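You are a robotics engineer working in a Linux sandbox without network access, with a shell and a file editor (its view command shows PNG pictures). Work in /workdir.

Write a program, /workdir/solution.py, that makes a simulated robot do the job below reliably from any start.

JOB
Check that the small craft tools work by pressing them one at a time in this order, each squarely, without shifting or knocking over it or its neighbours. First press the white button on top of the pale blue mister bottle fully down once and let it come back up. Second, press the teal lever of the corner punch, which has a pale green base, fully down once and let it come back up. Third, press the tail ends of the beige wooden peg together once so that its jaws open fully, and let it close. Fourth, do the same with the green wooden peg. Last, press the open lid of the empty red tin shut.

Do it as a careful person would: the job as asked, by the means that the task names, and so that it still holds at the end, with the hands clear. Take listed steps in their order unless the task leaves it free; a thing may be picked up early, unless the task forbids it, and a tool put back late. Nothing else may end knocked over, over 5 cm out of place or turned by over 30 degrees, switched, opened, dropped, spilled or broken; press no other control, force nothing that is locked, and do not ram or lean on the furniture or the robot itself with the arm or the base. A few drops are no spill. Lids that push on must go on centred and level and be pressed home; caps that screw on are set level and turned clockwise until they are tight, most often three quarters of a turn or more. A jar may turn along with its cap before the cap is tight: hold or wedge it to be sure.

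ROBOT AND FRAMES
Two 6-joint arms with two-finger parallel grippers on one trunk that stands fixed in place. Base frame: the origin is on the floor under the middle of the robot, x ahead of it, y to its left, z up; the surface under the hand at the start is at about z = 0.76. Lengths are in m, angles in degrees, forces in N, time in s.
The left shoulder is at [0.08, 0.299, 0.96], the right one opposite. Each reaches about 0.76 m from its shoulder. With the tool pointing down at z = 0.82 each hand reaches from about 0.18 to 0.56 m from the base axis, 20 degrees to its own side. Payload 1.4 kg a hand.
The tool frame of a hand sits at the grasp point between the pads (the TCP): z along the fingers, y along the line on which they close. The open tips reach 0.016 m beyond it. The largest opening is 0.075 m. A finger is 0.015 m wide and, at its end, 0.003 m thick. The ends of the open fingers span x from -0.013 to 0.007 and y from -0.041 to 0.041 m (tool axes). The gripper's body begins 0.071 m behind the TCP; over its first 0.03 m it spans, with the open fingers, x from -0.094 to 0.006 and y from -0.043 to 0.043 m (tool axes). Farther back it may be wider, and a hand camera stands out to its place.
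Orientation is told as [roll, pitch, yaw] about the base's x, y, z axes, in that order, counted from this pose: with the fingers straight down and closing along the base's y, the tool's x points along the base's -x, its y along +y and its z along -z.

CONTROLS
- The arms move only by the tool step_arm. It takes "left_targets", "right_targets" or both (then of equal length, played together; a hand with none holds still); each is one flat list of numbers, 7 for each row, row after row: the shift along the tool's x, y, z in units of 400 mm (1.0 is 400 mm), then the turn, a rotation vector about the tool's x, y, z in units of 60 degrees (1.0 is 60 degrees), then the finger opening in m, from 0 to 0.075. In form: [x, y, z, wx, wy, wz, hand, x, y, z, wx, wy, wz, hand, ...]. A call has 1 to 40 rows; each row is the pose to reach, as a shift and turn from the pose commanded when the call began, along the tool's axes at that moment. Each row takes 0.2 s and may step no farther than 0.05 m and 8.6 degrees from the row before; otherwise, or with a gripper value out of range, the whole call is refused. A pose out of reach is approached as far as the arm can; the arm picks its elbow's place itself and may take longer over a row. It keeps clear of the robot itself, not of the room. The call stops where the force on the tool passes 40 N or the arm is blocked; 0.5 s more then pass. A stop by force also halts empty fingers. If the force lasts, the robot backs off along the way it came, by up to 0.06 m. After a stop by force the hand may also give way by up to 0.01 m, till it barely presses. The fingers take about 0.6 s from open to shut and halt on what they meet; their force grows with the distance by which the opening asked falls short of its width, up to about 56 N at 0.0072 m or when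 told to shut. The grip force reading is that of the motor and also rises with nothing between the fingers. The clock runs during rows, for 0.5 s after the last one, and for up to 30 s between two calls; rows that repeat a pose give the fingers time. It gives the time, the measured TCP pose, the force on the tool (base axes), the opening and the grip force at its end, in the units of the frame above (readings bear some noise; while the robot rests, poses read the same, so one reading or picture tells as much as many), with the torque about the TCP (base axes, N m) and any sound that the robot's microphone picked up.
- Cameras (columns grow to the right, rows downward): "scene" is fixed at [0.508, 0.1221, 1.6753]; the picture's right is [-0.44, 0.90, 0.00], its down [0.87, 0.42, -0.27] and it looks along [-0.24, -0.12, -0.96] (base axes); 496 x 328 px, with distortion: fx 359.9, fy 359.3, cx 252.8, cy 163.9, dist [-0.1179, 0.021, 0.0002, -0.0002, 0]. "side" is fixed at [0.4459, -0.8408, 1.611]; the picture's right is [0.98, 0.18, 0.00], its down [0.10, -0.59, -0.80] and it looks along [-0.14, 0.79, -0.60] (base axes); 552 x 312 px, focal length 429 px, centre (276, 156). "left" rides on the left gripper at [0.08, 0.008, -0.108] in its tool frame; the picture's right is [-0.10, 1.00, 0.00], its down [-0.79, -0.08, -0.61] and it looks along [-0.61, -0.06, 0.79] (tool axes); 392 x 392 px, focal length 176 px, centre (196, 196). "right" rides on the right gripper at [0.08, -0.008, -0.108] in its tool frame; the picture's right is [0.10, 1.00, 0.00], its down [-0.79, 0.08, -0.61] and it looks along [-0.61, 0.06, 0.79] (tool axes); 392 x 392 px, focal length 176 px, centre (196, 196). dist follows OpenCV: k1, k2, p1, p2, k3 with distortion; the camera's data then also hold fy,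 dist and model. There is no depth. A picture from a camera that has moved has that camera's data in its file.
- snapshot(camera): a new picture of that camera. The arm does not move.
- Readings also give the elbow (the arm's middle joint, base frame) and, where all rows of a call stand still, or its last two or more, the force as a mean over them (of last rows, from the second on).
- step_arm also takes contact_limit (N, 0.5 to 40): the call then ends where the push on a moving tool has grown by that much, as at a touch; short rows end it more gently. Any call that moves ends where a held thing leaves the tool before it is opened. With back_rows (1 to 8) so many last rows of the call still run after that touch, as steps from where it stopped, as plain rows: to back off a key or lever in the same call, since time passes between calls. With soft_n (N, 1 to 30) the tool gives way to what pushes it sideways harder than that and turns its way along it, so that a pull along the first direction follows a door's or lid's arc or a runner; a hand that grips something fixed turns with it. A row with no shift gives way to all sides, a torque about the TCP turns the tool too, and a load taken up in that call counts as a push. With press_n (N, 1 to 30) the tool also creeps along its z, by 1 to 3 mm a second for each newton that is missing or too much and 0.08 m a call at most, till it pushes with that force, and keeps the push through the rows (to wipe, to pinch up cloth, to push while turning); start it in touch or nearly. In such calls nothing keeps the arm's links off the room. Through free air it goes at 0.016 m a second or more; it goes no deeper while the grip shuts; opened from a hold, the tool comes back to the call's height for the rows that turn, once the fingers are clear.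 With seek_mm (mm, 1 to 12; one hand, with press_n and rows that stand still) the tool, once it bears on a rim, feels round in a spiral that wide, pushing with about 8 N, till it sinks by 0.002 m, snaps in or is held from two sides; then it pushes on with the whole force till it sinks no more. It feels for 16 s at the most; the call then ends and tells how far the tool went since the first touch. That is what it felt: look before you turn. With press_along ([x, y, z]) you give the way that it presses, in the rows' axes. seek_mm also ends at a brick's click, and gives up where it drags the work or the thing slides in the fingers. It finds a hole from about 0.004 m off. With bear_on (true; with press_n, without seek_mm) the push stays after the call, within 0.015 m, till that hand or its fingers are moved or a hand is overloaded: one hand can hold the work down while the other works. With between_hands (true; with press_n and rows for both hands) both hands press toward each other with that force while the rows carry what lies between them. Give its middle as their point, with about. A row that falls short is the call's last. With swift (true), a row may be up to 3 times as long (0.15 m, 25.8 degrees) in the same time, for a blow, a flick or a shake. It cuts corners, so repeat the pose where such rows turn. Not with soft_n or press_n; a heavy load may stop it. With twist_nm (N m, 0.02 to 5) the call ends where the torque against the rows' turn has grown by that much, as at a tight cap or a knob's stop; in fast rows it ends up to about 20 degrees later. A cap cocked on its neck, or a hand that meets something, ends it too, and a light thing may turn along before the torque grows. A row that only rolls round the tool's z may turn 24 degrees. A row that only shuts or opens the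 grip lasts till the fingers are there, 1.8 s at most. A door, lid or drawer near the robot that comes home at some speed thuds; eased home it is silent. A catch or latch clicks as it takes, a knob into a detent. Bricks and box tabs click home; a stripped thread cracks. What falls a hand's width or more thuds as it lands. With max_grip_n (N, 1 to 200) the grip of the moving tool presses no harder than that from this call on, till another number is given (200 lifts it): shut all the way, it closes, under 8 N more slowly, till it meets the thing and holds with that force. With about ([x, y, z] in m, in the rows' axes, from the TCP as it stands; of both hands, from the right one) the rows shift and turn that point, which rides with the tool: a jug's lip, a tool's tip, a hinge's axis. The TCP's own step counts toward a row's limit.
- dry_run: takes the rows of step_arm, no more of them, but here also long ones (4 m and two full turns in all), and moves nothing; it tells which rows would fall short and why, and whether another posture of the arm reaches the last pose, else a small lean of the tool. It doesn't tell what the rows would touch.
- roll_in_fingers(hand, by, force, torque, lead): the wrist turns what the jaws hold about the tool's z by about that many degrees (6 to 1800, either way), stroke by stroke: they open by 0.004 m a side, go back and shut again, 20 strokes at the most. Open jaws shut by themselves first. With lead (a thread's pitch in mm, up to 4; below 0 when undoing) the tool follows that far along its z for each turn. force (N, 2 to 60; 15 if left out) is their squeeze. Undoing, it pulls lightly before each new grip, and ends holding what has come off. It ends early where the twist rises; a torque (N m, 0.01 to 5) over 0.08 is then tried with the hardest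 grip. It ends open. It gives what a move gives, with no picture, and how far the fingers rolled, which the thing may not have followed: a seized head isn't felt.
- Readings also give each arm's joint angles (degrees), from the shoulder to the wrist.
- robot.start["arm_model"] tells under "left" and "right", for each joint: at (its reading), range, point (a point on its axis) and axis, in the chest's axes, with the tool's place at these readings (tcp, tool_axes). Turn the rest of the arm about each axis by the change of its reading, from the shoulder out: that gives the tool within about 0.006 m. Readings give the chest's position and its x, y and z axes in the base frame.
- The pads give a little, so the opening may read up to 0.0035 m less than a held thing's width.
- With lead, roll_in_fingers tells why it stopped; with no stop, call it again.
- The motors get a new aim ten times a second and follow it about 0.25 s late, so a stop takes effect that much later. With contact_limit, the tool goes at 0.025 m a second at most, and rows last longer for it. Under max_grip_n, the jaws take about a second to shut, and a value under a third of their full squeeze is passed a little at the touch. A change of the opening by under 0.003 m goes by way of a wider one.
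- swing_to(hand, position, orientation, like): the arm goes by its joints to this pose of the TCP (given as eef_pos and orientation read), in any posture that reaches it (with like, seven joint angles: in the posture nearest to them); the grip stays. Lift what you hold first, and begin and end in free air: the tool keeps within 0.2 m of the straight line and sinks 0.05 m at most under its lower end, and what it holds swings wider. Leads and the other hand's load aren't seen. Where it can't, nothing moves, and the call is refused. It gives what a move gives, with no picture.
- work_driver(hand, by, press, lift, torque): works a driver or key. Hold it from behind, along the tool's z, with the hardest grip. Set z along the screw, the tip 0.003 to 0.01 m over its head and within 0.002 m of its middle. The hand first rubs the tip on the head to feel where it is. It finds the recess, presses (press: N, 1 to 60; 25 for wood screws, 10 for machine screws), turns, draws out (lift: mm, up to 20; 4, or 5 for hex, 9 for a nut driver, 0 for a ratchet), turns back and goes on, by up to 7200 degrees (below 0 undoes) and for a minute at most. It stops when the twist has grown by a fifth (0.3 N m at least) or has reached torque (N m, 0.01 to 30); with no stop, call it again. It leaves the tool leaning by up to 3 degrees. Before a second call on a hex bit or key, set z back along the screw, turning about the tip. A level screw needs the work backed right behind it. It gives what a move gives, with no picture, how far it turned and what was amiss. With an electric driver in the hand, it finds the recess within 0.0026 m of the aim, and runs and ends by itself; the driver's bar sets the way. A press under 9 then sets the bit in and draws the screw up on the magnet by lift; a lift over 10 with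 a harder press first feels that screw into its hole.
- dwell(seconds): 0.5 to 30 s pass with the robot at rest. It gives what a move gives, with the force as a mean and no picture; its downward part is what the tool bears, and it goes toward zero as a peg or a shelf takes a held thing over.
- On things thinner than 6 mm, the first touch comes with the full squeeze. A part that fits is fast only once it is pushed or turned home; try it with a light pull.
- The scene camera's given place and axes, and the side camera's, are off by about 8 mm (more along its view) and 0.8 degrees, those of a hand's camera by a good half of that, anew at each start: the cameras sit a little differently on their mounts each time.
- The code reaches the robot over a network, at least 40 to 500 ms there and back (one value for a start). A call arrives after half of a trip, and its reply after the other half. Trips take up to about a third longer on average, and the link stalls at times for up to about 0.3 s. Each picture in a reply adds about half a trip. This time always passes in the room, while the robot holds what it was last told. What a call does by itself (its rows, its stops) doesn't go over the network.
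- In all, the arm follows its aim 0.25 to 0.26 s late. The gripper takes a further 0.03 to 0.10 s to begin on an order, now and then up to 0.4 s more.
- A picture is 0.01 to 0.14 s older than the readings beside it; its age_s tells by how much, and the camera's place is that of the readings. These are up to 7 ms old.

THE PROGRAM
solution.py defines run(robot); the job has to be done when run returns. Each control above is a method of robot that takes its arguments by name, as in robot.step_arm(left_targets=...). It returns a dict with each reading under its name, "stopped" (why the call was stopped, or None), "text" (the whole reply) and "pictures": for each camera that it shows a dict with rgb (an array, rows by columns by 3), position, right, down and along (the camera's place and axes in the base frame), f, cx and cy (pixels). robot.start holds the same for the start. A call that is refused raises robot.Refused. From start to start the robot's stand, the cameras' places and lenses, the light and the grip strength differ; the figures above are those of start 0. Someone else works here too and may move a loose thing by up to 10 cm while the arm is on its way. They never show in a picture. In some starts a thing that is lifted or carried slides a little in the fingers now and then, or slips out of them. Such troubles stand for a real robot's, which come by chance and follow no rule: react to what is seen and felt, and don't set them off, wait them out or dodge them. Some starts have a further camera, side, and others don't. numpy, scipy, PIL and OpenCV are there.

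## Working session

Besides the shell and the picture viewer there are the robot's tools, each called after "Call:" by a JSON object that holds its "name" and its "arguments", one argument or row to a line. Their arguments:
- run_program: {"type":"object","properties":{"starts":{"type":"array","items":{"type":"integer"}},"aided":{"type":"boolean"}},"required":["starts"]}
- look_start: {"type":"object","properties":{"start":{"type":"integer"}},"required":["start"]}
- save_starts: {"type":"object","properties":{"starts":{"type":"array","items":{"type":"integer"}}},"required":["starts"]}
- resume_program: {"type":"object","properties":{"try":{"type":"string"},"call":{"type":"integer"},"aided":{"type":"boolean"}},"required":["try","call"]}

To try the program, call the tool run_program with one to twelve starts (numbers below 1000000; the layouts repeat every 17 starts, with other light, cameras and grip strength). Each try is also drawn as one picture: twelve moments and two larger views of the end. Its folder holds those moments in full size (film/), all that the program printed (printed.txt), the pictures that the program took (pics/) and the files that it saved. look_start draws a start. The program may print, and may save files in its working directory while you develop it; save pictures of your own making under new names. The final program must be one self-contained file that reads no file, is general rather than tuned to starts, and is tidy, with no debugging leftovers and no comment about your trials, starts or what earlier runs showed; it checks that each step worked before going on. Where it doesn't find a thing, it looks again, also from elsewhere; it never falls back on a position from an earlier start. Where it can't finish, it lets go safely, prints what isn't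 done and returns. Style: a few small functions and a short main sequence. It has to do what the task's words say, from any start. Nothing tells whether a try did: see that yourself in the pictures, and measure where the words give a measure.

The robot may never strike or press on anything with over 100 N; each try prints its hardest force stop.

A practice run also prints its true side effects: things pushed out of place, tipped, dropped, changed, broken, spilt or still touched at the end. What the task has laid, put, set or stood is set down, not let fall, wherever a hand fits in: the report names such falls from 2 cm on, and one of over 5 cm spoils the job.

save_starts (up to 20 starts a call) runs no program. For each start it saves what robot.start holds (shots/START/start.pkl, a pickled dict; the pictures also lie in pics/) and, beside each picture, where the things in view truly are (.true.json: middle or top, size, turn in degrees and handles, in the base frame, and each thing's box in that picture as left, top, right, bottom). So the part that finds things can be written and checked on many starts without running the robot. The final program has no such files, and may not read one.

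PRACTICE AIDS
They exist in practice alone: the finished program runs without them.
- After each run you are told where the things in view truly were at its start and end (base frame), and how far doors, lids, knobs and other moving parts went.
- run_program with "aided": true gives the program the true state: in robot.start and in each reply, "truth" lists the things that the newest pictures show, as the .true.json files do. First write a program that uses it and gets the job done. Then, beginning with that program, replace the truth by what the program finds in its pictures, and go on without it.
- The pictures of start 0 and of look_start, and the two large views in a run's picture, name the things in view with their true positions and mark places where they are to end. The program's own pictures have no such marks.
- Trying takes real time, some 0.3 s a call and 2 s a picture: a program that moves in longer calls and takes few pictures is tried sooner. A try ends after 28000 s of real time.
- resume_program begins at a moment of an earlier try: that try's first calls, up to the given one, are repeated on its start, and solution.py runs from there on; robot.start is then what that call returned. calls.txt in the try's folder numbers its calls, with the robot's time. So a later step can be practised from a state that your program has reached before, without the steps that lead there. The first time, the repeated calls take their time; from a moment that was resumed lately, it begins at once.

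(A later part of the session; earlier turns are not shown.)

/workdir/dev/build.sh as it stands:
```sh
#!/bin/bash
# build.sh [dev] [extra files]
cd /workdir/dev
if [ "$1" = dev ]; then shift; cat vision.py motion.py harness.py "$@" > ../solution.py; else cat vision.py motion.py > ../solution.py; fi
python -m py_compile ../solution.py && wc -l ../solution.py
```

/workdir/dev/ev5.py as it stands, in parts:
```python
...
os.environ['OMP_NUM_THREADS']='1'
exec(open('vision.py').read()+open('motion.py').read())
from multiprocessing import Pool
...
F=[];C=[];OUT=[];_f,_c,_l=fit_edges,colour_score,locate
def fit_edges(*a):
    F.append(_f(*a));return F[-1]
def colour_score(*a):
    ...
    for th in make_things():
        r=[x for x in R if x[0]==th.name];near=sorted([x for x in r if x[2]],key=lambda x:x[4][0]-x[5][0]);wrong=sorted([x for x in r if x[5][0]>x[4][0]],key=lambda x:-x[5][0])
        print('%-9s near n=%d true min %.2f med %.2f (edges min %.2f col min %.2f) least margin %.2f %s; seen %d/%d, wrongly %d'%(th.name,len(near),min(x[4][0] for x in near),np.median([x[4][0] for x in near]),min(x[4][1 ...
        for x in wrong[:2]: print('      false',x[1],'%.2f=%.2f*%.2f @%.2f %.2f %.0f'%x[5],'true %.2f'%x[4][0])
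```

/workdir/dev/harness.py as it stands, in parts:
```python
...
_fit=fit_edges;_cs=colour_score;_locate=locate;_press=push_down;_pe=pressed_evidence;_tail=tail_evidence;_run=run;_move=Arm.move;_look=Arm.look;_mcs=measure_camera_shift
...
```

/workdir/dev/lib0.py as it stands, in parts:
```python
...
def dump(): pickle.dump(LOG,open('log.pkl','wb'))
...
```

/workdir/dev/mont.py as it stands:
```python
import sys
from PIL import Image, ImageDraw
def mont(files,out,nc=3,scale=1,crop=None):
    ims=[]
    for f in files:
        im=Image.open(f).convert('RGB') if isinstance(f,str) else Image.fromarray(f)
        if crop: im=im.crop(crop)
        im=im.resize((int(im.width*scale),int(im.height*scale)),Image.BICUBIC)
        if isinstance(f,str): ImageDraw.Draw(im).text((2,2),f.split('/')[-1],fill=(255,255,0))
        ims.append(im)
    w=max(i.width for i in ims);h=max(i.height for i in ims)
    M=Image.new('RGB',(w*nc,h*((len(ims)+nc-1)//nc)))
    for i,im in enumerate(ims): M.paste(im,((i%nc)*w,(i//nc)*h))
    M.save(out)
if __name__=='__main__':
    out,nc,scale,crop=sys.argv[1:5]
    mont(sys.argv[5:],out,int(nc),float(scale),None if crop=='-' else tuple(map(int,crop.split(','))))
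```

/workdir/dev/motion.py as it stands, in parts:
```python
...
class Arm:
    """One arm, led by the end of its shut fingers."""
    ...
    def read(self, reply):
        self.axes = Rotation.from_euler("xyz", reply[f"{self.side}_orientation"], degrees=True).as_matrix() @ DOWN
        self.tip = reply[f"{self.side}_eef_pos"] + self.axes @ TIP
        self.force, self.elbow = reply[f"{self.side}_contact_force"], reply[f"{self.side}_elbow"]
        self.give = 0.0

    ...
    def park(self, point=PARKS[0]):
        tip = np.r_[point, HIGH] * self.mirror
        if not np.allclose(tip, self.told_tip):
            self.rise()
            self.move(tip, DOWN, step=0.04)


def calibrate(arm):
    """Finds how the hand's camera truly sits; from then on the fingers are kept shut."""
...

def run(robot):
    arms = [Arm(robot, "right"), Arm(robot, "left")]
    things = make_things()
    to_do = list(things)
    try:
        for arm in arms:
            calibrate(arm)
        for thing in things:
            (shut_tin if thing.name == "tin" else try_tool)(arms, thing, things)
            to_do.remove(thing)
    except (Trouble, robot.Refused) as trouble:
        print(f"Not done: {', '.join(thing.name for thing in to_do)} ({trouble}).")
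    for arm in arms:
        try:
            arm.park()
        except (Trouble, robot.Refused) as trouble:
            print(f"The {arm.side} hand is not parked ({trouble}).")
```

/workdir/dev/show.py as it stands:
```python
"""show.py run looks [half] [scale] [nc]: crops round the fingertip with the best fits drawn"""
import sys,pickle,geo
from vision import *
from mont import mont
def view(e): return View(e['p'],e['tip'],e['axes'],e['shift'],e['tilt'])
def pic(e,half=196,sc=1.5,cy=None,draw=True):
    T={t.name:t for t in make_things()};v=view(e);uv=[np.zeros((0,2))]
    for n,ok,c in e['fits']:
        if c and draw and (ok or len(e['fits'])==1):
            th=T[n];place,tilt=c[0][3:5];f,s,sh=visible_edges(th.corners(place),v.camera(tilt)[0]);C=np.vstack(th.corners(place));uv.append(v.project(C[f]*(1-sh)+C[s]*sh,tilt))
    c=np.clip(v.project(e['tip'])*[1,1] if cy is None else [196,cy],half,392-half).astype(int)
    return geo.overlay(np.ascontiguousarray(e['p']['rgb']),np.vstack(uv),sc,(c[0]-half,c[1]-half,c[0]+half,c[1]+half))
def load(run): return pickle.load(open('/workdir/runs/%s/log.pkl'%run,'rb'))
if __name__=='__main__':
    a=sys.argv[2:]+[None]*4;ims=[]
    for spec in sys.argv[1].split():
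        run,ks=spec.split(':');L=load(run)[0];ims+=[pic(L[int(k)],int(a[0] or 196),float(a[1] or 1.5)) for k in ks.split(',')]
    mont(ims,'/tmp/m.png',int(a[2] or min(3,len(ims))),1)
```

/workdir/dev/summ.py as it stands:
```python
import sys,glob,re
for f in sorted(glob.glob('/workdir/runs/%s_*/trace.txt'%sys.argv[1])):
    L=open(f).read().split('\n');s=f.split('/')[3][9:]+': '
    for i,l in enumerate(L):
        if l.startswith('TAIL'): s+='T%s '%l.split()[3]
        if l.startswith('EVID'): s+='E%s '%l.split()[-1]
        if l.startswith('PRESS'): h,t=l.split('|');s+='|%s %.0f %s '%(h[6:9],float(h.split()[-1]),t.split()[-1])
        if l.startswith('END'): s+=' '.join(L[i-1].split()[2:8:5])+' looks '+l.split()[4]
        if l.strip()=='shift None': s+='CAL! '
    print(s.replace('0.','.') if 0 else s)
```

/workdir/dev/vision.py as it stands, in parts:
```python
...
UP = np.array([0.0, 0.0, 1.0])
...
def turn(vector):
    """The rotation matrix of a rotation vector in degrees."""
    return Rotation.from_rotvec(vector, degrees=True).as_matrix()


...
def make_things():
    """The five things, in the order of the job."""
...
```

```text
truly, at the start (base frame, m): mister button middle [0.4, -0.2, 0.893], slid to -0.0 (shut 0.0, open 0.006); corner punch lever middle [0.404, -0.05, 0.799], turned to -0.0 degrees (shut 0.0, open 11.0); beige clip jaw middle [0.32, 0.075, 0.768], turned to -0.0 degrees (shut 0.0, open 12.0); green clip jaw middle [0.43, 0.075, 0.768], turned to -0.0 degrees (shut 0.0, open 12.0); clip tin lid middle [0.471, 0.2, 0.829], turned to 100.0 degrees (shut 0.0, open 115.0); clip tin middle [0.42, 0.2, 0.773], turned -90.0 degrees; water mister middle [0.4, -0.2, 0.82], turned -90.0 degrees; corner punch middle [0.396, -0.05, 0.781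], turned -90.0 degrees; beige wooden clip middle [0.32, 0.07, 0.762], turned -90.0 degrees; green wooden clip middle [0.43, 0.07, 0.762], turned -90.0 degrees; long copper strip middle [0.624, 0.188, 0.765], turned 100.0 degrees; short copper strip middle [0.63, 0.213, 0.766], turned 68.0 degrees; copper spacer panel middle [0.587, -0.005, 0.766], turned -93.0 degrees; black card panel middle [0.587, -0.003, 0.765], turned -94.0 degrees; copper art deco frame middle [0.596, -0.104, 0.765], turned -95.0 degrees; clear glue cap middle [0.727, 0.111, 0.781], turned -90.0 degrees
truly, at the end (base frame, m): mister button middle [0.4, -0.2, 0.887], slid to 0.006 (shut 0.0, open 0.006); corner punch lever middle [0.404, -0.05, 0.799], turned to -0.0 degrees (shut 0.0, open 11.0); beige clip jaw middle [0.32, 0.075, 0.768], turned to -0.0 degrees (shut 0.0, open 12.0); green clip jaw middle [0.43, 0.075, 0.768], turned to -0.0 degrees (shut 0.0, open 12.0); clip tin lid middle [0.471, 0.2, 0.829], turned to 100.0 degrees (shut 0.0, open 115.0); water mister middle [0.4, -0.2, 0.82], turned -90.0 degrees; corner punch middle [0.396, -0.05, 0.781], turned -90.0 degrees; copper art deco frame middle [0.596, -0.104, 0.765], turned -95.0 degrees; copper spacer panel middle [0.587, -0.005, 0.766], turned -93.0 degrees; black card panel middle [0.587, -0.003, 0.765], turned -94.0 degrees; green wooden clip middle [0.43, 0.07, 0.762], turned -90.0 degrees; beige wooden clip middle [0.32, 0.07, 0.762], turned -90.0 degrees; craft glue bottle middle [0.708, -0.245, 0.78], turned -99.0 degrees; white background panel middle [0.615, -0.4, 0.76], turned -92.0 degrees; clip tin middle [0.42, 0.2, 0.773], turned -90.0 degrees; glass craft mat middle [0.691, -0.003, 0.762], turned -90.0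 degrees
truly, parts that move: mister button slides from 0 (shut) to 6 (open) mm: -0 at the start, -0 to 6 on the way, 6 at the end; corner punch lever turns from 0 (shut) to 11 (open) degrees: -0 at the start, -0 to -0 on the way, -0 at the end; beige clip jaw turns from 0 (shut) to 12 (open) degrees: -0 at the start, -0 to -0 on the way, -0 at the end; green clip jaw turns from 0 (shut) to 12 (open) degrees: -0 at the start, -0 to -0 on the way, -0 at the end; clip tin lid turns from 0 (shut) to 115 (open) degrees: 100 at the start, 100 to 100 on the way, 100 at the end
Traceback (most recent call last):
  File "solution.py", line 671, in run
    try: _run(robot)
         ~~~~^^^^^^^
  File "solution.py", line 623, in run
    (shut_tin if thing.name == "tin" else try_tool)(arms, thing, things)
    ~~~~~~~~~~~~~~~~~~~~~~~~~~~~~~~~~~~~~~~~~~~~~~~^^^^^^^^^^^^^^^^^^^^^
  File "solution.py", line 571, in try_tool
    went_down = pressed_evidence(arm.look(), thing) > 0 or sunk > 0.7 * thing.travel
                ~~~~~~~~~~~~~~~~^^^^^^^^^^^^^^^^^^^
  File "solution.py", line 668, in pressed_evidence
    r=_pe(v,t);_say('EVID',t.name,'%.2f'%r);return r
  File "solution.py", line 324, in pressed_evidence
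    down, up = (max((fit_edges(view, shape, guess, tilt_play=1.5) for guess in guesses), key=lambda fit: fit.found)
    ^^^^^^^^
  File "solution.py", line 324, in <genexpr>
    down, up = (max((fit_edges(view, shape, guess, tilt_play=1.5) for guess in guesses), key=lambda fit: fit.found)
                ~~~^^^^^^^^^^^^^^^^^^^^^^^^^^^^^^^^^^^^^^^^^^^^^^^^^^^^^^^^^^^^^^^^^^^^^^^^^^^^^^^^^^^^^^^^^^^^^^^^
  File "solution.py", line 324, in <genexpr>
    down, up = (max((fit_edges(view, shape, guess, tilt_play=1.5) for guess in guesses), key=lambda fit: fit.found)
                     ~~~~~~~~~^^^^^^^^^^^^^^^^^^^^^^^^^^^^^^^^^^^
TypeError: fit_edges() got an unexpected keyword argument 'tilt_play'

start 309: the program crashed; ended at 51 s after 39 calls; force stops 0; side effects: spray trigger is still touched; picture: runs/014_start309/film.png
truly, at the start (base frame, m): mister button middle [0.4, -0.15, 0.893], slid to -0.0 (shut 0.0, open 0.006); corner punch lever middle [0.404, 0.0, 0.799], turned to -0.0 degrees (shut 0.0, open 11.0); beige clip jaw middle [0.32, 0.125, 0.768], turned to -0.0 degrees (shut 0.0, open 12.0); green clip jaw middle [0.43, 0.125, 0.768], turned to -0.0 degrees (shut 0.0, open 12.0); clip tin lid middle [0.471, 0.25, 0.829], turned to 100.0 degrees (shut 0.0, open 115.0); water mister middle [0.4, -0.15, 0.82], turned -90.0 degrees; corner punch middle [0.396, 0.0, 0.781], turned -90.0 degrees; clip tin middle [0.42, 0.25, 0.773], turned -90.0 degrees; beige wooden clip middle [0.32, 0.12, 0.762], turned -90.0 degrees; green wooden clip middle [0.43, 0.12, 0.762], turned -90.0 degrees; copper spacer panel middle [0.587, 0.045, 0.766], turned -93.0 degrees; black card panel middle [0.587, 0.047, 0.765], turned -94.0 degrees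; copper art deco frame middle [0.596, -0.054, 0.765], turned -95.0 degrees; long copper strip middle [0.624, 0.238, 0.765], turned 100.0 degrees
truly, at the end (base frame, m): mister button middle [0.399, -0.15, 0.887], slid to 0.006 (shut 0.0, open 0.006); corner punch lever middle [0.404, 0.0, 0.799], turned to -0.0 degrees (shut 0.0, open 11.0); beige clip jaw middle [0.32, 0.125, 0.768], turned to -0.0 degrees (shut 0.0, open 12.0); green clip jaw middle [0.43, 0.125, 0.768], turned to -0.0 degrees (shut 0.0, open 12.0); clip tin lid middle [0.471, 0.25, 0.829], turned to 100.0 degrees (shut 0.0, open 115.0); water mister middle [0.399, -0.15, 0.82], turned -90.0 degrees; corner punch middle [0.396, 0.0, 0.781], turned -90.0 degrees; copper art deco frame middle [0.596, -0.054, 0.765], turned -95.0 degrees; copper spacer panel middle [0.587, 0.045, 0.766], turned -93.0 degrees; black card panel middle [0.587, 0.047, 0.765], turned -94.0 degrees; green wooden clip middle [0.43, 0.12, 0.762], turned -90.0 degrees; beige wooden clip middle [0.32, 0.12, 0.762], turned -90.0 degrees; clip tin middle [0.42, 0.25, 0.773], turned -90.0 degrees; craft glue bottle middle [0.708, -0.195, 0.78], turned -99.0 degrees; white background panel middle [0.615, -0.35, 0.76], turned -92.0 degrees; glass craft mat middle [0.691, 0.047, 0.762], turned -90.0 degrees
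truly, parts that move: mister button slides from 0 (shut) to 6 (open) mm: -0 at the start, -0 to 6 on the way, 6 at the end; corner punch lever turns from 0 (shut) to 11 (open) degrees: -0 at the start, -0 to -0 on the way, -0 at the end; beige clip jaw turns from 0 (shut) to 12 (open) degrees: -0 at the start, -0 to -0 on the way, -0 at the end; green clip jaw turns from 0 (shut) to 12 (open) degrees: -0 at the start, -0 to -0 on the way, -0 at the end; clip tin lid turns from 0 (shut) to 115 (open) degrees: 100 at the start, 100 to 100 on the way, 100 at the end
Traceback (most recent call last):
  File "solution.py", line 671, in run
    try: _run(robot)
         ~~~~^^^^^^^
  File "solution.py", line 623, in run
    (shut_tin if thing.name == "tin" else try_tool)(arms, thing, things)
    ~~~~~~~~~~~~~~~~~~~~~~~~~~~~~~~~~~~~~~~~~~~~~~~^^^^^^^^^^^^^^^^^^^^^
  File "solution.py", line 571, in try_tool
    went_down = pressed_evidence(arm.look(), thing) > 0 or sunk > 0.7 * thing.travel
                ~~~~~~~~~~~~~~~~^^^^^^^^^^^^^^^^^^^
  File "solution.py", line 668, in pressed_evidence
    r=_pe(v,t);_say('EVID',t.name,'%.2f'%r);return r
  File "solution.py", line 324, in pressed_evidence
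    down, up = (max((fit_edges(view, shape, guess, tilt_play=1.5) for guess in guesses), key=lambda fit: fit.found)
    ^^^^^^^^
  File "solution.py", line 324, in <genexpr>
    down, up = (max((fit_edges(view, shape, guess, tilt_play=1.5) for guess in guesses), key=lambda fit: fit.found)
                ~~~^^^^^^^^^^^^^^^^^^^^^^^^^^^^^^^^^^^^^^^^^^^^^^^^^^^^^^^^^^^^^^^^^^^^^^^^^^^^^^^^^^^^^^^^^^^^^^^^
  File "solution.py", line 324, in <genexpr>
    down, up = (max((fit_edges(view, shape, guess, tilt_play=1.5) for guess in guesses), key=lambda fit: fit.found)
                     ~~~~~~~~~^^^^^^^^^^^^^^^^^^^^^^^^^^^^^^^^^^^
TypeError: fit_edges() got an unexpected keyword argument 'tilt_play'

start 310: the program crashed; ended at 49 s after 38 calls; force stops 0; side effects: spray trigger is still touched; picture: runs/014_start310/film.png
truly, at the start (base frame, m): mister button middle [0.4, -0.25, 0.893], slid to -0.0 (shut 0.0, open 0.006); corner punch lever middle [0.404, -0.1, 0.799], turned to -0.0 degrees (shut 0.0, open 11.0); beige clip jaw middle [0.32, 0.025, 0.768], turned to -0.0 degrees (shut 0.0, open 12.0); green clip jaw middle [0.43, 0.025, 0.768], turned to -0.0 degrees (shut 0.0, open 12.0); clip tin lid middle [0.471, 0.15, 0.829], turned to 100.0 degrees (shut 0.0, open 115.0); beige wooden clip middle [0.32, 0.02, 0.762], turned -90.0 degrees; clip tin middle [0.42, 0.15, 0.773], turned -90.0 degrees; corner punch middle [0.396, -0.1, 0.781], turned -90.0 degrees; water mister middle [0.4, -0.25, 0.82], turned -90.0 degrees; green wooden clip middle [0.43, 0.02, 0.762], turned -90.0 degrees; copper spacer panel middle [0.587, -0.055, 0.766], turned -93.0 degrees; black card panel middle [0.587, -0.053, 0.765], turned -94.0 degrees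; copper art deco frame middle [0.596, -0.154, 0.765], turned -95.0 degrees
truly, at the end (base frame, m): mister button middle [0.399, -0.25, 0.887], slid to 0.006 (shut 0.0, open 0.006); corner punch lever middle [0.404, -0.1, 0.799], turned to -0.0 degrees (shut 0.0, open 11.0); beige clip jaw middle [0.32, 0.025, 0.768], turned to -0.0 degrees (shut 0.0, open 12.0); green clip jaw middle [0.43, 0.025, 0.768], turned to -0.0 degrees (shut 0.0, open 12.0); clip tin lid middle [0.471, 0.15, 0.829], turned to 100.0 degrees (shut 0.0, open 115.0); water mister middle [0.399, -0.25, 0.82], turned -90.0 degrees; corner punch middle [0.396, -0.1, 0.781], turned -90.0 degrees; copper art deco frame middle [0.596, -0.154, 0.765], turned -95.0 degrees; copper spacer panel middle [0.587, -0.055, 0.766], turned -93.0 degrees; black card panel middle [0.587, -0.053, 0.765], turned -94.0 degrees; green wooden clip middle [0.43, 0.02, 0.762], turned -90.0 degrees; craft glue bottle middle [0.708, -0.295, 0.78], turned -99.0 degrees; white background panel middle [0.615, -0.45, 0.76], turned -92.0 degrees; glass craft mat middle [0.691, -0.053, 0.762], turned -90.0 degrees; cream greeting label middle [0.705, -0.435, 0.76], turned -87.0 degrees; ruler middle [0.515, 0.67, 0.761], turned -89.0 degrees
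truly, parts that move: mister button slides from 0 (shut) to 6 (open) mm: -0 at the start, -0 to 6 on the way, 6 at the end; corner punch lever turns from 0 (shut) to 11 (open) degrees: -0 at the start, -0 to -0 on the way, -0 at the end; beige clip jaw turns from 0 (shut) to 12 (open) degrees: -0 at the start, -0 to -0 on the way, -0 at the end; green clip jaw turns from 0 (shut) to 12 (open) degrees: -0 at the start, -0 to -0 on the way, -0 at the end; clip tin lid turns from 0 (shut) to 115 (open) degrees: 100 at the start, 100 to 100 on the way, 100 at the end
Traceback (most recent call last):
  File "solution.py", line 671, in run
    try: _run(robot)
         ~~~~^^^^^^^
  File "solution.py", line 623, in run
    (shut_tin if thing.name == "tin" else try_tool)(arms, thing, things)
    ~~~~~~~~~~~~~~~~~~~~~~~~~~~~~~~~~~~~~~~~~~~~~~~^^^^^^^^^^^^^^^^^^^^^
  File "solution.py", line 571, in try_tool
    went_down = pressed_evidence(arm.look(), thing) > 0 or sunk > 0.7 * thing.travel
                ~~~~~~~~~~~~~~~~^^^^^^^^^^^^^^^^^^^
  File "solution.py", line 668, in pressed_evidence
    r=_pe(v,t);_say('EVID',t.name,'%.2f'%r);return r
  File "solution.py", line 324, in pressed_evidence
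    down, up = (max((fit_edges(view, shape, guess, tilt_play=1.5) for guess in guesses), key=lambda fit: fit.found)
    ^^^^^^^^
  File "solution.py", line 324, in <genexpr>
    down, up = (max((fit_edges(view, shape, guess, tilt_play=1.5) for guess in guesses), key=lambda fit: fit.found)
                ~~~^^^^^^^^^^^^^^^^^^^^^^^^^^^^^^^^^^^^^^^^^^^^^^^^^^^^^^^^^^^^^^^^^^^^^^^^^^^^^^^^^^^^^^^^^^^^^^^^
  File "solution.py", line 324, in <genexpr>
    down, up = (max((fit_edges(view, shape, guess, tilt_play=1.5) for guess in guesses), key=lambda fit: fit.found)
                     ~~~~~~~~~^^^^^^^^^^^^^^^^^^^^^^^^^^^^^^^^^^^
TypeError: fit_edges() got an unexpected keyword argument 'tilt_play'

start 311: the program crashed; ended at 54 s after 36 calls; force stops 0; side effects: spray trigger is still touched; picture: runs/014_start311/film.png
truly, at the start (base frame, m): mister button middle [0.4, -0.2, 0.893], slid to -0.0 (shut 0.0, open 0.006); corner punch lever middle [0.404, -0.05, 0.799], turned to -0.0 degrees (shut 0.0, open 11.0); beige clip jaw middle [0.32, 0.075, 0.768], turned to -0.0 degrees (shut 0.0, open 12.0); green clip jaw middle [0.43, 0.075, 0.768], turned to -0.0 degrees (shut 0.0, open 12.0); clip tin lid middle [0.471, 0.2, 0.829], turned to 100.0 degrees (shut 0.0, open 115.0); clip tin middle [0.42, 0.2, 0.773], turned -90.0 degrees; corner punch middle [0.396, -0.05, 0.781], turned -90.0 degrees; water mister middle [0.4, -0.2, 0.82], turned -90.0 degrees; beige wooden clip middle [0.32, 0.07, 0.762], turned -90.0 degrees; green wooden clip middle [0.43, 0.07, 0.762], turned -90.0 degrees; long copper strip middle [0.624, 0.188, 0.765], turned 100.0 degrees; short copper strip middle [0.63, 0.213, 0.766], turned 68.0 degrees;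 copper spacer panel middle [0.587, -0.005, 0.766], turned -93.0 degrees; black card panel middle [0.587, -0.003, 0.765], turned -94.0 degrees; copper art deco frame middle [0.596, -0.104, 0.765], turned -95.0 degrees
truly, at the end (base frame, m): mister button middle [0.399, -0.2, 0.887], slid to 0.006 (shut 0.0, open 0.006); corner punch lever middle [0.404, -0.05, 0.799], turned to -0.0 degrees (shut 0.0, open 11.0); beige clip jaw middle [0.32, 0.075, 0.768], turned to -0.0 degrees (shut 0.0, open 12.0); green clip jaw middle [0.43, 0.075, 0.768], turned to -0.0 degrees (shut 0.0, open 12.0); clip tin lid middle [0.471, 0.2, 0.829], turned to 100.0 degrees (shut 0.0, open 115.0); water mister middle [0.399, -0.2, 0.82], turned -90.0 degrees; corner punch middle [0.396, -0.05, 0.781], turned -90.0 degrees; copper art deco frame middle [0.596, -0.104, 0.765], turned -95.0 degrees; copper spacer panel middle [0.587, -0.005, 0.766], turned -93.0 degrees; black card panel middle [0.587, -0.003, 0.765], turned -94.0 degrees; green wooden clip middle [0.43, 0.07, 0.762], turned -90.0 degrees; beige wooden clip middle [0.32, 0.07, 0.762], turned -90.0 degrees; craft glue bottle middle [0.708, -0.245, 0.78], turned -99.0 degrees; white background panel middle [0.615, -0.4, 0.76], turned -92.0 degrees; clip tin middle [0.42, 0.2, 0.773], turned -90.0 degrees; glass craft mat middle [0.691, -0.003, 0.762], turned -90.0 degrees
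truly, parts that move: mister button slides from 0 (shut) to 6 (open) mm: -0 at the start, -0 to 6 on the way, 6 at the end; corner punch lever turns from 0 (shut) to 11 (open) degrees: -0 at the start, -0 to -0 on the way, -0 at the end; beige clip jaw turns from 0 (shut) to 12 (open) degrees: -0 at the start, -0 to -0 on the way, -0 at the end; green clip jaw turns from 0 (shut) to 12 (open) degrees: -0 at the start, -0 to -0 on the way, -0 at the end; clip tin lid turns from 0 (shut) to 115 (open) degrees: 100 at the start, 100 to 100 on the way, 100 at the end
Traceback (most recent call last):
  File "solution.py", line 671, in run
    try: _run(robot)
         ~~~~^^^^^^^
  File "solution.py", line 623, in run
    (shut_tin if thing.name == "tin" else try_tool)(arms, thing, things)
    ~~~~~~~~~~~~~~~~~~~~~~~~~~~~~~~~~~~~~~~~~~~~~~~^^^^^^^^^^^^^^^^^^^^^
  File "solution.py", line 571, in try_tool
    went_down = pressed_evidence(arm.look(), thing) > 0 or sunk > 0.7 * thing.travel
                ~~~~~~~~~~~~~~~~^^^^^^^^^^^^^^^^^^^
  File "solution.py", line 668, in pressed_evidence
    r=_pe(v,t);_say('EVID',t.name,'%.2f'%r);return r
  File "solution.py", line 324, in pressed_evidence
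    down, up = (max((fit_edges(view, shape, guess, tilt_play=1.5) for guess in guesses), key=lambda fit: fit.found)
    ^^^^^^^^
  File "solution.py", line 324, in <genexpr>
    down, up = (max((fit_edges(view, shape, guess, tilt_play=1.5) for guess in guesses), key=lambda fit: fit.found)
                ~~~^^^^^^^^^^^^^^^^^^^^^^^^^^^^^^^^^^^^^^^^^^^^^^^^^^^^^^^^^^^^^^^^^^^^^^^^^^^^^^^^^^^^^^^^^^^^^^^^
  File "solution.py", line 324, in <genexpr>
    down, up = (max((fit_edges(view, shape, guess, tilt_play=1.5) for guess in guesses), key=lambda fit: fit.found)
                     ~~~~~~~~~^^^^^^^^^^^^^^^^^^^^^^^^^^^^^^^^^^^
TypeError: fit_edges() got an unexpected keyword argument 'tilt_play'

start 312: the program crashed; ended at 52 s after 36 calls; force stops 0; side effects: spray trigger is still touched; picture: runs/014_start312/film.png
truly, at the start (base frame, m): mister button middle [0.4, -0.15, 0.893], slid to -0.0 (shut 0.0, open 0.006); corner punch lever middle [0.404, 0.0, 0.799], turned to -0.0 degrees (shut 0.0, open 11.0); beige clip jaw middle [0.32, 0.125, 0.768], turned to -0.0 degrees (shut 0.0, open 12.0); green clip jaw middle [0.43, 0.125, 0.768], turned to -0.0 degrees (shut 0.0, open 12.0); clip tin lid middle [0.471, 0.25, 0.829], turned to 100.0 degrees (shut 0.0, open 115.0); water mister middle [0.4, -0.15, 0.82], turned -90.0 degrees; corner punch middle [0.396, 0.0, 0.781], turned -90.0 degrees; beige wooden clip middle [0.32, 0.12, 0.762], turned -90.0 degrees; clip tin middle [0.42, 0.25, 0.773], turned -90.0 degrees; green wooden clip middle [0.43, 0.12, 0.762], turned -90.0 degrees; copper spacer panel middle [0.587, 0.045, 0.766], turned -93.0 degrees; black card panel middle [0.587, 0.047, 0.765], turned -94.0 degrees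; copper art deco frame middle [0.596, -0.054, 0.765], turned -95.0 degrees; long copper strip middle [0.624, 0.238, 0.765], turned 100.0 degrees; short copper strip middle [0.63, 0.262, 0.766], turned 68.0 degrees
truly, at the end (base frame, m): mister button middle [0.399, -0.15, 0.887], slid to 0.006 (shut 0.0, open 0.006); corner punch lever middle [0.404, 0.0, 0.799], turned to -0.0 degrees (shut 0.0, open 11.0); beige clip jaw middle [0.32, 0.125, 0.768], turned to -0.0 degrees (shut 0.0, open 12.0); green clip jaw middle [0.43, 0.125, 0.768], turned to -0.0 degrees (shut 0.0, open 12.0); clip tin lid middle [0.471, 0.25, 0.829], turned to 100.0 degrees (shut 0.0, open 115.0); water mister middle [0.399, -0.15, 0.82], turned -90.0 degrees; corner punch middle [0.396, 0.0, 0.781], turned -90.0 degrees; copper art deco frame middle [0.596, -0.054, 0.765], turned -95.0 degrees; copper spacer panel middle [0.587, 0.045, 0.766], turned -93.0 degrees; black card panel middle [0.587, 0.047, 0.765], turned -94.0 degrees; green wooden clip middle [0.43, 0.12, 0.762], turned -90.0 degrees; beige wooden clip middle [0.32, 0.12, 0.762], turned -90.0 degrees; craft glue bottle middle [0.708, -0.195, 0.78], turned -99.0 degrees; white background panel middle [0.615, -0.35, 0.76], turned -92.0 degrees; clip tin middle [0.42, 0.25, 0.773], turned -90.0 degrees; glass craft mat middle [0.691, 0.047, 0.762], turned -90.0 degrees
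truly, parts that move: mister button slides from 0 (shut) to 6 (open) mm: -0 at the start, -0 to 6 on the way, 6 at the end; corner punch lever turns from 0 (shut) to 11 (open) degrees: -0 at the start, -0 to -0 on the way, -0 at the end; beige clip jaw turns from 0 (shut) to 12 (open) degrees: -0 at the start, -0 to -0 on the way, -0 at the end; green clip jaw turns from 0 (shut) to 12 (open) degrees: -0 at the start, -0 to -0 on the way, -0 at the end; clip tin lid turns from 0 (shut) to 115 (open) degrees: 100 at the start, 100 to 100 on the way, 100 at the end
Traceback (most recent call last):
  File "solution.py", line 671, in run
    try: _run(robot)
         ~~~~^^^^^^^
  File "solution.py", line 623, in run
    (shut_tin if thing.name == "tin" else try_tool)(arms, thing, things)
    ~~~~~~~~~~~~~~~~~~~~~~~~~~~~~~~~~~~~~~~~~~~~~~~^^^^^^^^^^^^^^^^^^^^^
  File "solution.py", line 571, in try_tool
    went_down = pressed_evidence(arm.look(), thing) > 0 or sunk > 0.7 * thing.travel
                ~~~~~~~~~~~~~~~~^^^^^^^^^^^^^^^^^^^
  File "solution.py", line 668, in pressed_evidence
    r=_pe(v,t);_say('EVID',t.name,'%.2f'%r);return r
  File "solution.py", line 324, in pressed_evidence
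    down, up = (max((fit_edges(view, shape, guess, tilt_play=1.5) for guess in guesses), key=lambda fit: fit.found)
    ^^^^^^^^
  File "solution.py", line 324, in <genexpr>
    down, up = (max((fit_edges(view, shape, guess, tilt_play=1.5) for guess in guesses), key=lambda fit: fit.found)
                ~~~^^^^^^^^^^^^^^^^^^^^^^^^^^^^^^^^^^^^^^^^^^^^^^^^^^^^^^^^^^^^^^^^^^^^^^^^^^^^^^^^^^^^^^^^^^^^^^^^
  File "solution.py", line 324, in <genexpr>
    down, up = (max((fit_edges(view, shape, guess, tilt_play=1.5) for guess in guesses), key=lambda fit: fit.found)
                     ~~~~~~~~~^^^^^^^^^^^^^^^^^^^^^^^^^^^^^^^^^^^
TypeError: fit_edges() got an unexpected keyword argument 'tilt_play'
```

```bash
cd /workdir/dev; python - <<'E'
s=open('harness.py').read()
s=s.replace("def fit_edges(*a):\n    r=_fit(*a)","def fit_edges(*a,**k):\n    r=_fit(*a,**k)")
open('harness.py','w').write(s)
s=open('ev5.py').read()
s=s.replace("def fit_edges(*a):\n    F.append(_f(*a))","def fit_edges(*a,**k):\n    F.append(_f(*a,**k))")
open('ev5.py','w').write(s)
s=open('motion.py').read()
a=s.index('def run(robot)')
s=s[:a]+'''def clear_hands(arms):
    """Lifts both hands off whatever they touch and parks them beside the work."""
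    for arm in arms:
        try:
            arm.park()
        except (Trouble, arm.robot.Refused) as trouble:
            print(f"The {arm.side} hand is not parked: {trouble}.")


def run(robot):
    arms = [Arm(robot, "right"), Arm(robot, "left")]
    things = make_things()
    to_do = list(things)
    try:
        for arm in arms:
            calibrate(arm)
        for thing in things:
            (shut_tin if thing.name == "tin" else try_tool)(arms, thing, things)
            to_do.remove(thing)
    except (Trouble, robot.Refused) as trouble:
        print(f"Stopped: {trouble}. Not done: {', '.join(thing.name for thing in to_do)}.")
    finally:
        clear_hands(arms)
'''
open('motion.py','w').write(s)
E
./build.sh dev; for f in ../runs/014_*/trace.txt; do echo $(echo $f | cut -c18-20) $(grep -E "(mister|punch) (OK|no)" $f | awk '{print substr($1,1,3),$2,$3,"/",$12}' | sed 's/\/ \([0-9.]*\)=.*/\/\1/' | head -3); done
```

```text
679 ../solution.py
303 mis OK 0.54=0.78*0.69 /0.16 pun OK 0.62=0.82*0.75 /0.43 mis OK 0.63=0.73*0.86 /0.62
304 mis OK 0.74=0.89*0.83 /0.26 pun OK 0.70=0.94*0.75 /0.49 mis OK 0.76=0.89*0.85 /0.76
305 mis OK 0.65=0.86*0.75 /0.27 pun OK 0.66=0.91*0.72 /0.46 mis OK 0.69=0.81*0.86 /0.69
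306 mis OK 0.62=0.78*0.79 /0.12 pun no 0.43=0.78*0.55 /0.36 mis OK 0.68=0.80*0.85 /0.67
307 mis OK 0.66=0.89*0.74 /0.24 pun OK 0.70=0.78*0.89 /0.53 mis OK 0.72=0.87*0.83 /0.18
308 mis OK 0.75=0.90*0.83 /0.30 pun OK 0.70=0.95*0.74 /0.50 mis OK 0.74=0.87*0.86 /0.74
309 mis OK 0.72=0.92*0.78 /0.22 pun OK 0.58=0.88*0.66 /0.46 mis OK 0.76=0.92*0.83 /0.17
310 mis OK 0.70=0.87*0.80 /0.17 pun OK 0.77=0.86*0.90 /0.56 mis OK 0.73=0.87*0.84 /0.15
311 mis OK 0.73=0.89*0.82 /0.27 pun OK 0.67=0.92*0.73 /0.50 mis OK 0.79=0.92*0.86 /0.78
312 mis OK 0.69=0.88*0.78 /0.21 pun OK 0.55=0.86*0.65 /0.31 mis OK 0.65=0.80*0.81 /0.64
```

Call:
{"name": "run_program", "arguments": {
  "starts": [303]
}}

```text
start 303: the program ran to its end; ended at 449 s after 278 calls; force stops 0; side effects: none; picture: runs/015_start303/film.png
truly, at the start (base frame, m): mister button middle [0.4, -0.2, 0.893], slid to -0.0 (shut 0.0, open 0.006); corner punch lever middle [0.404, -0.05, 0.799], turned to -0.0 degrees (shut 0.0, open 11.0); beige clip jaw middle [0.32, 0.075, 0.768], turned to -0.0 degrees (shut 0.0, open 12.0); green clip jaw middle [0.43, 0.075, 0.768], turned to -0.0 degrees (shut 0.0, open 12.0); clip tin lid middle [0.471, 0.2, 0.829], turned to 100.0 degrees (shut 0.0, open 115.0); water mister middle [0.4, -0.2, 0.82], turned -90.0 degrees; corner punch middle [0.396, -0.05, 0.781], turned -90.0 degrees; beige wooden clip middle [0.32, 0.07, 0.762], turned -90.0 degrees; clip tin middle [0.42, 0.2, 0.773], turned -90.0 degrees; green wooden clip middle [0.43, 0.07, 0.762], turned -90.0 degrees; copper spacer panel middle [0.587, -0.005, 0.766], turned -93.0 degrees; copper art deco frame middle [0.596, -0.104, 0.765], turned -95.0 degrees; black card panel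 middle [0.587, -0.003, 0.765], turned -94.0 degrees; long copper strip middle [0.624, 0.188, 0.765], turned 100.0 degrees; short copper strip middle [0.63, 0.213, 0.766], turned 68.0 degrees
truly, at the end (base frame, m): mister button middle [0.399, -0.2, 0.893], slid to -0.0 (shut 0.0, open 0.006); corner punch lever middle [0.404, -0.05, 0.799], turned to -0.0 degrees (shut 0.0, open 11.0); beige clip jaw middle [0.321, 0.075, 0.768], turned to -0.0 degrees (shut 0.0, open 12.0); green clip jaw middle [0.431, 0.075, 0.768], turned to -0.0 degrees (shut 0.0, open 12.0); clip tin lid middle [0.418, 0.2, 0.788], turned to -0.0 degrees (shut 0.0, open 115.0); water mister middle [0.399, -0.2, 0.82], turned -90.0 degrees; clip tin middle [0.419, 0.2, 0.773], turned -90.0 degrees; cream card base middle [0.575, -0.555, 0.76], turned -88.0 degrees; white background panel middle [0.615, -0.4, 0.76], turned -92.0 degrees; ruler middle [0.515, 0.72, 0.761], turned -89.0 degrees; beige wooden clip middle [0.321, 0.07, 0.762], turned -90.0 degrees
truly, parts that move: mister button slides from 0 (shut) to 6 (open) mm: -0 at the start, -0 to 6 on the way, -0 at the end; corner punch lever turns from 0 (shut) to 11 (open) degrees: -0 at the start, -0 to 11 on the way, -0 at the end; beige clip jaw turns from 0 (shut) to 12 (open) degrees: -0 at the start, -0 to 11.5 on the way, -0 at the end; green clip jaw turns from 0 (shut) to 12 (open) degrees: -0 at the start, -0 to 11.5 on the way, -0 at the end; clip tin lid turns from 0 (shut) to 115 (open) degrees: 100 at the start, -0 to 100 on the way, -0 at the end
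```

```bash
cd /workdir/dev; python summ.py 015; time python ev5.py 012 013 015
```

```text
303: |mis 7 -5.4/16 E0.29 E-0.50 |pun 8 -7.0/16 E0.41 E-0.52 T-0.63 |bei 7 -6.7/14 E0.33 E-0.13 T0.67 |gre 6 -6.6/13 E0.35 E-0.22 |tin 1 -0.8/12 0.65=0.89*0.73 a-2 looks 28
mister    near n=15 true min 0.44 med 0.69 (edges min 0.62 col min 0.69) least margin 0.27 015_start303:2; seen 29/48, wrongly 0
      false 013_start300:18 0.30=0.63*0.48 @0.52 -0.07 0 true 0.00
      false 012_start205:19 0.24=0.56*0.43 @0.53 -0.12 -0 true 0.00
punch     near n=10 true min 0.76 med 0.88 (edges min 0.83 col min 0.91) least margin 0.20 012_start107:21; seen 48/48, wrongly 0
beige peg near n=15 true min 0.37 med 0.74 (edges min 0.69 col min 0.48) least margin 0.37 012_start107:21; seen 33/48, wrongly 0
      false 012_start205:3 0.07=0.33*0.20 @0.34 -0.10 -91 true 0.00
green peg near n=7 true min 0.97 med 1.02 (edges min 1.00 col min 0.97) least margin 0.91 012_start205:19; seen 41/48, wrongly 0
      false 012_start205:13 0.17=0.45*0.37 @0.43 -0.01 106 true 0.00
      false 013_start301:13 0.12=0.43*0.28 @0.43 -0.02 -93 true 0.00
tin       near n=11 true min 0.45 med 0.50 (edges min 0.52 col min 0.77) least margin 0.10 012_start107:29; seen 33/48, wrongly 0
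      false 012_start107:2 0.27=0.46*0.60 @0.43 0.19 -13 true 0.00
      false 013_start302:2 0.26=0.54*0.49 @0.41 0.19 -40 true 0.00
real	1m20.120s
user	2m18.886s
sys	0m0.588s
```

```bash
cd /workdir/dev; for r in 013_start300 013_start301 013_start302 015_start303; do tail -16 ../runs/$r/trace.txt | grep -E "^look|tin (OK|no)" | sed 's/0.7600 //g; s/ ori.*//' | cut -c1-135; done
```

```text
look 23 look_closely<try_tool left [0.4251 0.0431 0.7921]
look 24 survey<find left [0.3776 0.1964 0.9386]
    tin OK 0.79=0.92*0.86 @0.4241 0.1985 y-1 a98 t0.3 0.6 | 0.38=0.52*0.73 @0.4251 0.1986 y-181 a101 t0.3 0.6 | 0.36=0.47*0.76 @0.4391 
look 25 look_closely<tip_lid_over left [0.4531 0.1973 0.9425]
    tin OK 0.94=0.91*1.03 @0.4241 0.2004 y-1 a98 t0.3 0.6 | 0.94=0.90*1.04 @0.4241 0.2004 y-1 a98 t0.3 0.6
look 26 look_closely<shut_tin left [0.3822 0.2044 0.8539]
    tin OK 0.57=0.77*0.75 @0.4189 0.1967 y-1 a0 t0.3 0.6 | 0.54=0.76*0.71 @0.4209 0.1966 y-1 a0 t0.3 0.6
look 22 look_closely<try_tool left [0.4263 0.0017 0.7886]
look 23 survey<find left [0.3856 0.1487 0.9379]
    tin OK 0.51=0.56*0.90 @0.4175 0.1486 y-5 a100 t-1.9 -2.5 | 0.26=0.37*0.69 @0.4190 0.1462 y171 a107 t-1.9 -2.5 | 0.25=0.34*0.73 @0.4
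look 24 look_closely<tip_lid_over left [0.4469 0.1451 0.9433]
    tin OK 0.66=0.64*1.04 @0.4204 0.1519 y-4 a98 t-1.9 -2.5 | 0.62=0.60*1.04 @0.4208 0.1533 y-4 a98 t-1.9 -2.5
look 25 look_closely<shut_tin left [0.3807 0.1573 0.8546]
    tin OK 0.52=0.72*0.72 @0.4182 0.1450 y-5 a1 t-1.9 -2.5 | 0.47=0.62*0.76 @0.4161 0.1453 y-4 a-0 t-1.9 -2.5
look 23 look_closely<try_tool left [0.4263 0.0416 0.7912]
look 24 survey<find left [0.3728 0.1971 0.9368]
    tin OK 0.75=0.89*0.85 @0.4241 0.2008 y2 a98 t0.9 1.0 | 0.38=0.49*0.77 @0.4250 0.2009 y-179 a103 t0.9 1.0 | 0.36=0.50*0.71 @0.4091 0
look 25 look_closely<tip_lid_over left [0.4532 0.2005 0.9399]
    tin OK 0.89=0.87*1.03 @0.4240 0.1982 y2 a98 t0.9 1.0 | 0.89=0.86*1.03 @0.4240 0.1982 y2 a98 t0.9 1.0
look 26 look_closely<shut_tin left [0.3831 0.1993 0.8547]
    tin OK 0.57=0.76*0.75 @0.4198 0.1995 y2 a-2 t0.9 1.0 | 0.56=0.73*0.77 @0.4190 0.1993 y2 a-1 t0.9 1.0
look 24 try_tool<run left [0.4284 0.053  0.7889]
look 25 survey<find left [0.3741 0.2037 0.937 ]
    tin OK 0.72=0.83*0.87 @0.4169 0.2003 y2 a96 t-3.7 -0.8 | 0.26=0.36*0.71 @0.4146 0.2028 y-183 a101 t-3.7 -0.8 | 0.24=0.33*0.71 @0.39
look 26 look_closely<tip_lid_over left [0.4457 0.2015 0.9413]
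    tin OK 0.90=0.87*1.03 @0.4170 0.1993 y2 a99 t-3.7 -0.8 | 0.89=0.86*1.03 @0.4169 0.1991 y2 a99 t-3.7 -0.8
look 27 look_closely<shut_tin left [0.3753 0.1996 0.8547]
    tin OK 0.65=0.89*0.73 @0.4168 0.2016 y1 a-2 t-3.7 -0.8 | 0.65=0.89*0.73 @0.4169 0.2016 y1 a-2 t-3.7 -0.8
```

```bash
cd /workdir/dev; python - <<'E'
s=open('ev5.py').read()
s=s.replace("exec(open('vision.py').read()+open('motion.py').read())","""SRC=open('vision.py').read()+open('motion.py').read()
for sub in filter(None,os.environ.get('SUB','').split(';;')):
    a_,b_=sub.split('=>');assert a_ in SRC,a_;SRC=SRC.replace(a_,b_)
exec(SRC)
ONLY=os.environ.get('ONLY');_mt=make_things
if ONLY: make_things=lambda:[t for t in _mt() if t.name[:3] in ONLY]""")
s=s.replace("x[4][0]-x[5][0]);wrong","x[4][0]-x[5][0]);low=min(near,key=lambda x:x[4][0]);wrong").replace("true min %.2f med","true min %.2f (%s) med").replace("min(x[4][0] for x in near),np.median","low[4][0],low[1][9:],np.median").replace("near[0][1],sum","near[0][1][9:],sum").replace("wrong[:2]","wrong[:1]")
open('ev5.py','w').write(s)
E
for sub in "" "1 if tells_tilt else 0.1=>0.1 if thing.is_peg else 1" "1 if tells_tilt else 0.1=>0.1 if thing.is_peg else 2"; do echo "== $sub"; SUB="$sub" ONLY=mis,pun,tin python ev5.py 011 013 014 015; done
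```

```text
== 
mister    near n=32 true min 0.44 (303:2) med 0.73 (edges min 0.64 col min 0.69) least margin 0.27 303:2; seen 53/78, wrongly 0
      false 013_start300:18 0.30=0.63*0.48 @0.52 -0.07 0 true 0.00
punch     near n=15 true min 0.70 (307:2) med 0.91 (edges min 0.78 col min 0.89) least margin 0.16 307:2; seen 77/78, wrongly 0
tin       near n=12 true min 0.50 (301:23) med 0.77 (edges min 0.56 col min 0.84) least margin 0.02 203:21; seen 48/78, wrongly 0
      false 014_start311:2 0.43=0.65*0.66 @0.44 0.20 -14 true 0.00
== 1 if tells_tilt else 0.1=>0.1 if thing.is_peg else 1
mister    near n=32 true min 0.44 (303:2) med 0.73 (edges min 0.64 col min 0.69) least margin 0.27 303:2; seen 53/78, wrongly 0
      false 013_start300:18 0.30=0.63*0.48 @0.52 -0.07 0 true 0.00
punch     near n=15 true min 0.70 (307:2) med 0.91 (edges min 0.78 col min 0.89) least margin 0.16 307:2; seen 77/78, wrongly 0
tin       near n=12 true min 0.63 (301:23) med 0.76 (edges min 0.65 col min 0.85) least margin 0.10 203:21; seen 48/78, wrongly 0
      false 014_start311:2 0.43=0.65*0.66 @0.44 0.19 -15 true 0.00
== 1 if tells_tilt else 0.1=>0.1 if thing.is_peg else 2
mister    near n=32 true min 0.60 (303:2) med 0.73 (edges min 0.77 col min 0.70) least margin 0.30 205:2; seen 54/78, wrongly 0
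      false 013_start300:18 0.30=0.64*0.48 @0.52 -0.07 -0 true 0.00
punch     near n=15 true min 0.71 (307:2) med 0.90 (edges min 0.79 col min 0.89) least margin 0.17 307:2; seen 77/78, wrongly 0
tin       near n=12 true min 0.00 (205:32) med 0.75 (edges min 0.00 col min 0.00) least margin -0.88 205:32; seen 48/78, wrongly 2
      false 011_start205:32 0.88=0.85*1.04 @0.40 0.14 2 true 0.00
```

```bash
cd /workdir/dev; cat > t4.py <<'E'
from show import *
import glob
from multiprocessing import Pool
def one(run):
    L=load(run)[0];T={t.name:t for t in make_things()};R=[]
    for k,e in enumerate(L[:-1]):
        for n,ok,c in e['fits']:
            if ok and n in('mister','punch','tin'):
                pl=c[0][3];pl=pl if len(pl)==5 else np.r_[pl[:2],.76,pl[2],100*(n=='tin')]
                v=view(e);v.tilt=c[0][4]
                f=fit_edges(v,T[n],pl,3);v.tilt=f.tilt;f=fit_edges(v,T[n],f.place,3)
                d=e['tip'][:2]-[.08,.3 if e['side']=='left' else -.3]
                if f.found>.8: R.append((run[9:]+e['side'][0],k,n[:3],np.degrees(np.arctan2(d[1],d[0])),f.tilt,f.found,e['by'][:6]))
    return R
R=sum(Pool(2).map(one,[f.split('/')[2] for f in sorted(glob.glob('../runs/01[1235]_*'))]),[])
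pickle.dump(R,open('/tmp/tilts.pkl','wb'))
A=[];B=[]
for key in sorted({r[0] for r in R}):
    r=[x for x in R if x[0]==key];t=np.array([x[4] for x in r]);u=np.array([(turn(-x[3]*UP)[:2,:2])@x[4] for x in r])
    A+=list(t-np.median(t,0));B+=list(u-np.median(u,0))
    if key[-1]=='l' and key[:3] in('205','203','301'): print(key,' '.join('%s%d az%.0f %.1f,%.1f;'%(x[2],x[1],x[3],*x[4]) for x in r))
print(np.std(A,0),np.std(B,0),np.percentile(np.linalg.norm(A,axis=1),[50,90]),np.percentile(np.linalg.norm(B,axis=1),[50,90]))
E
python t4.py
```

```text
203l pun11 az-43 -2.3,-2.5; mis11 az-43 -0.7,-0.8;
205l tin14 az-51 1.8,-1.9; pun14 az-51 2.3,-1.4; mis14 az-51 2.7,-0.1; tin18 az-50 1.7,-1.8; pun18 az-50 2.2,-1.3; mis18 az-50 2.8,-0.1; tin22 az-51 1.7,-2.5; pun22 az-51 2.4,-1.2; mis22 az-51 2.8,-0.2; tin27 az-38 1.8,4.4; pun27 az-38 2.0,-0.6; tin32 az-23 1.8,1.7; pun32 az-23 1.6,0.5; mis13 az-55 2.2,-0.6; pun13 az-55 2.1,-1.5; tin13 az-55 2.0,-2.2; pun19 az-41 1.7,-0.0; tin19 az-41 2.6,-0.7; pun25 az-28 1.2,0.2; tin25 az-28 1.9,-0.6;
301l mis13 az-56 -2.2,-2.4; pun13 az-56 -1.5,-4.2; pun18 az-42 -2.0,-2.9; pun23 az-26 -1.9,-1.1; tin24 az-23 1.2,6.6;
[1.04 1.35] [1.07 1.26] [0.82 2.45] [0.79 2.2 ]
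```

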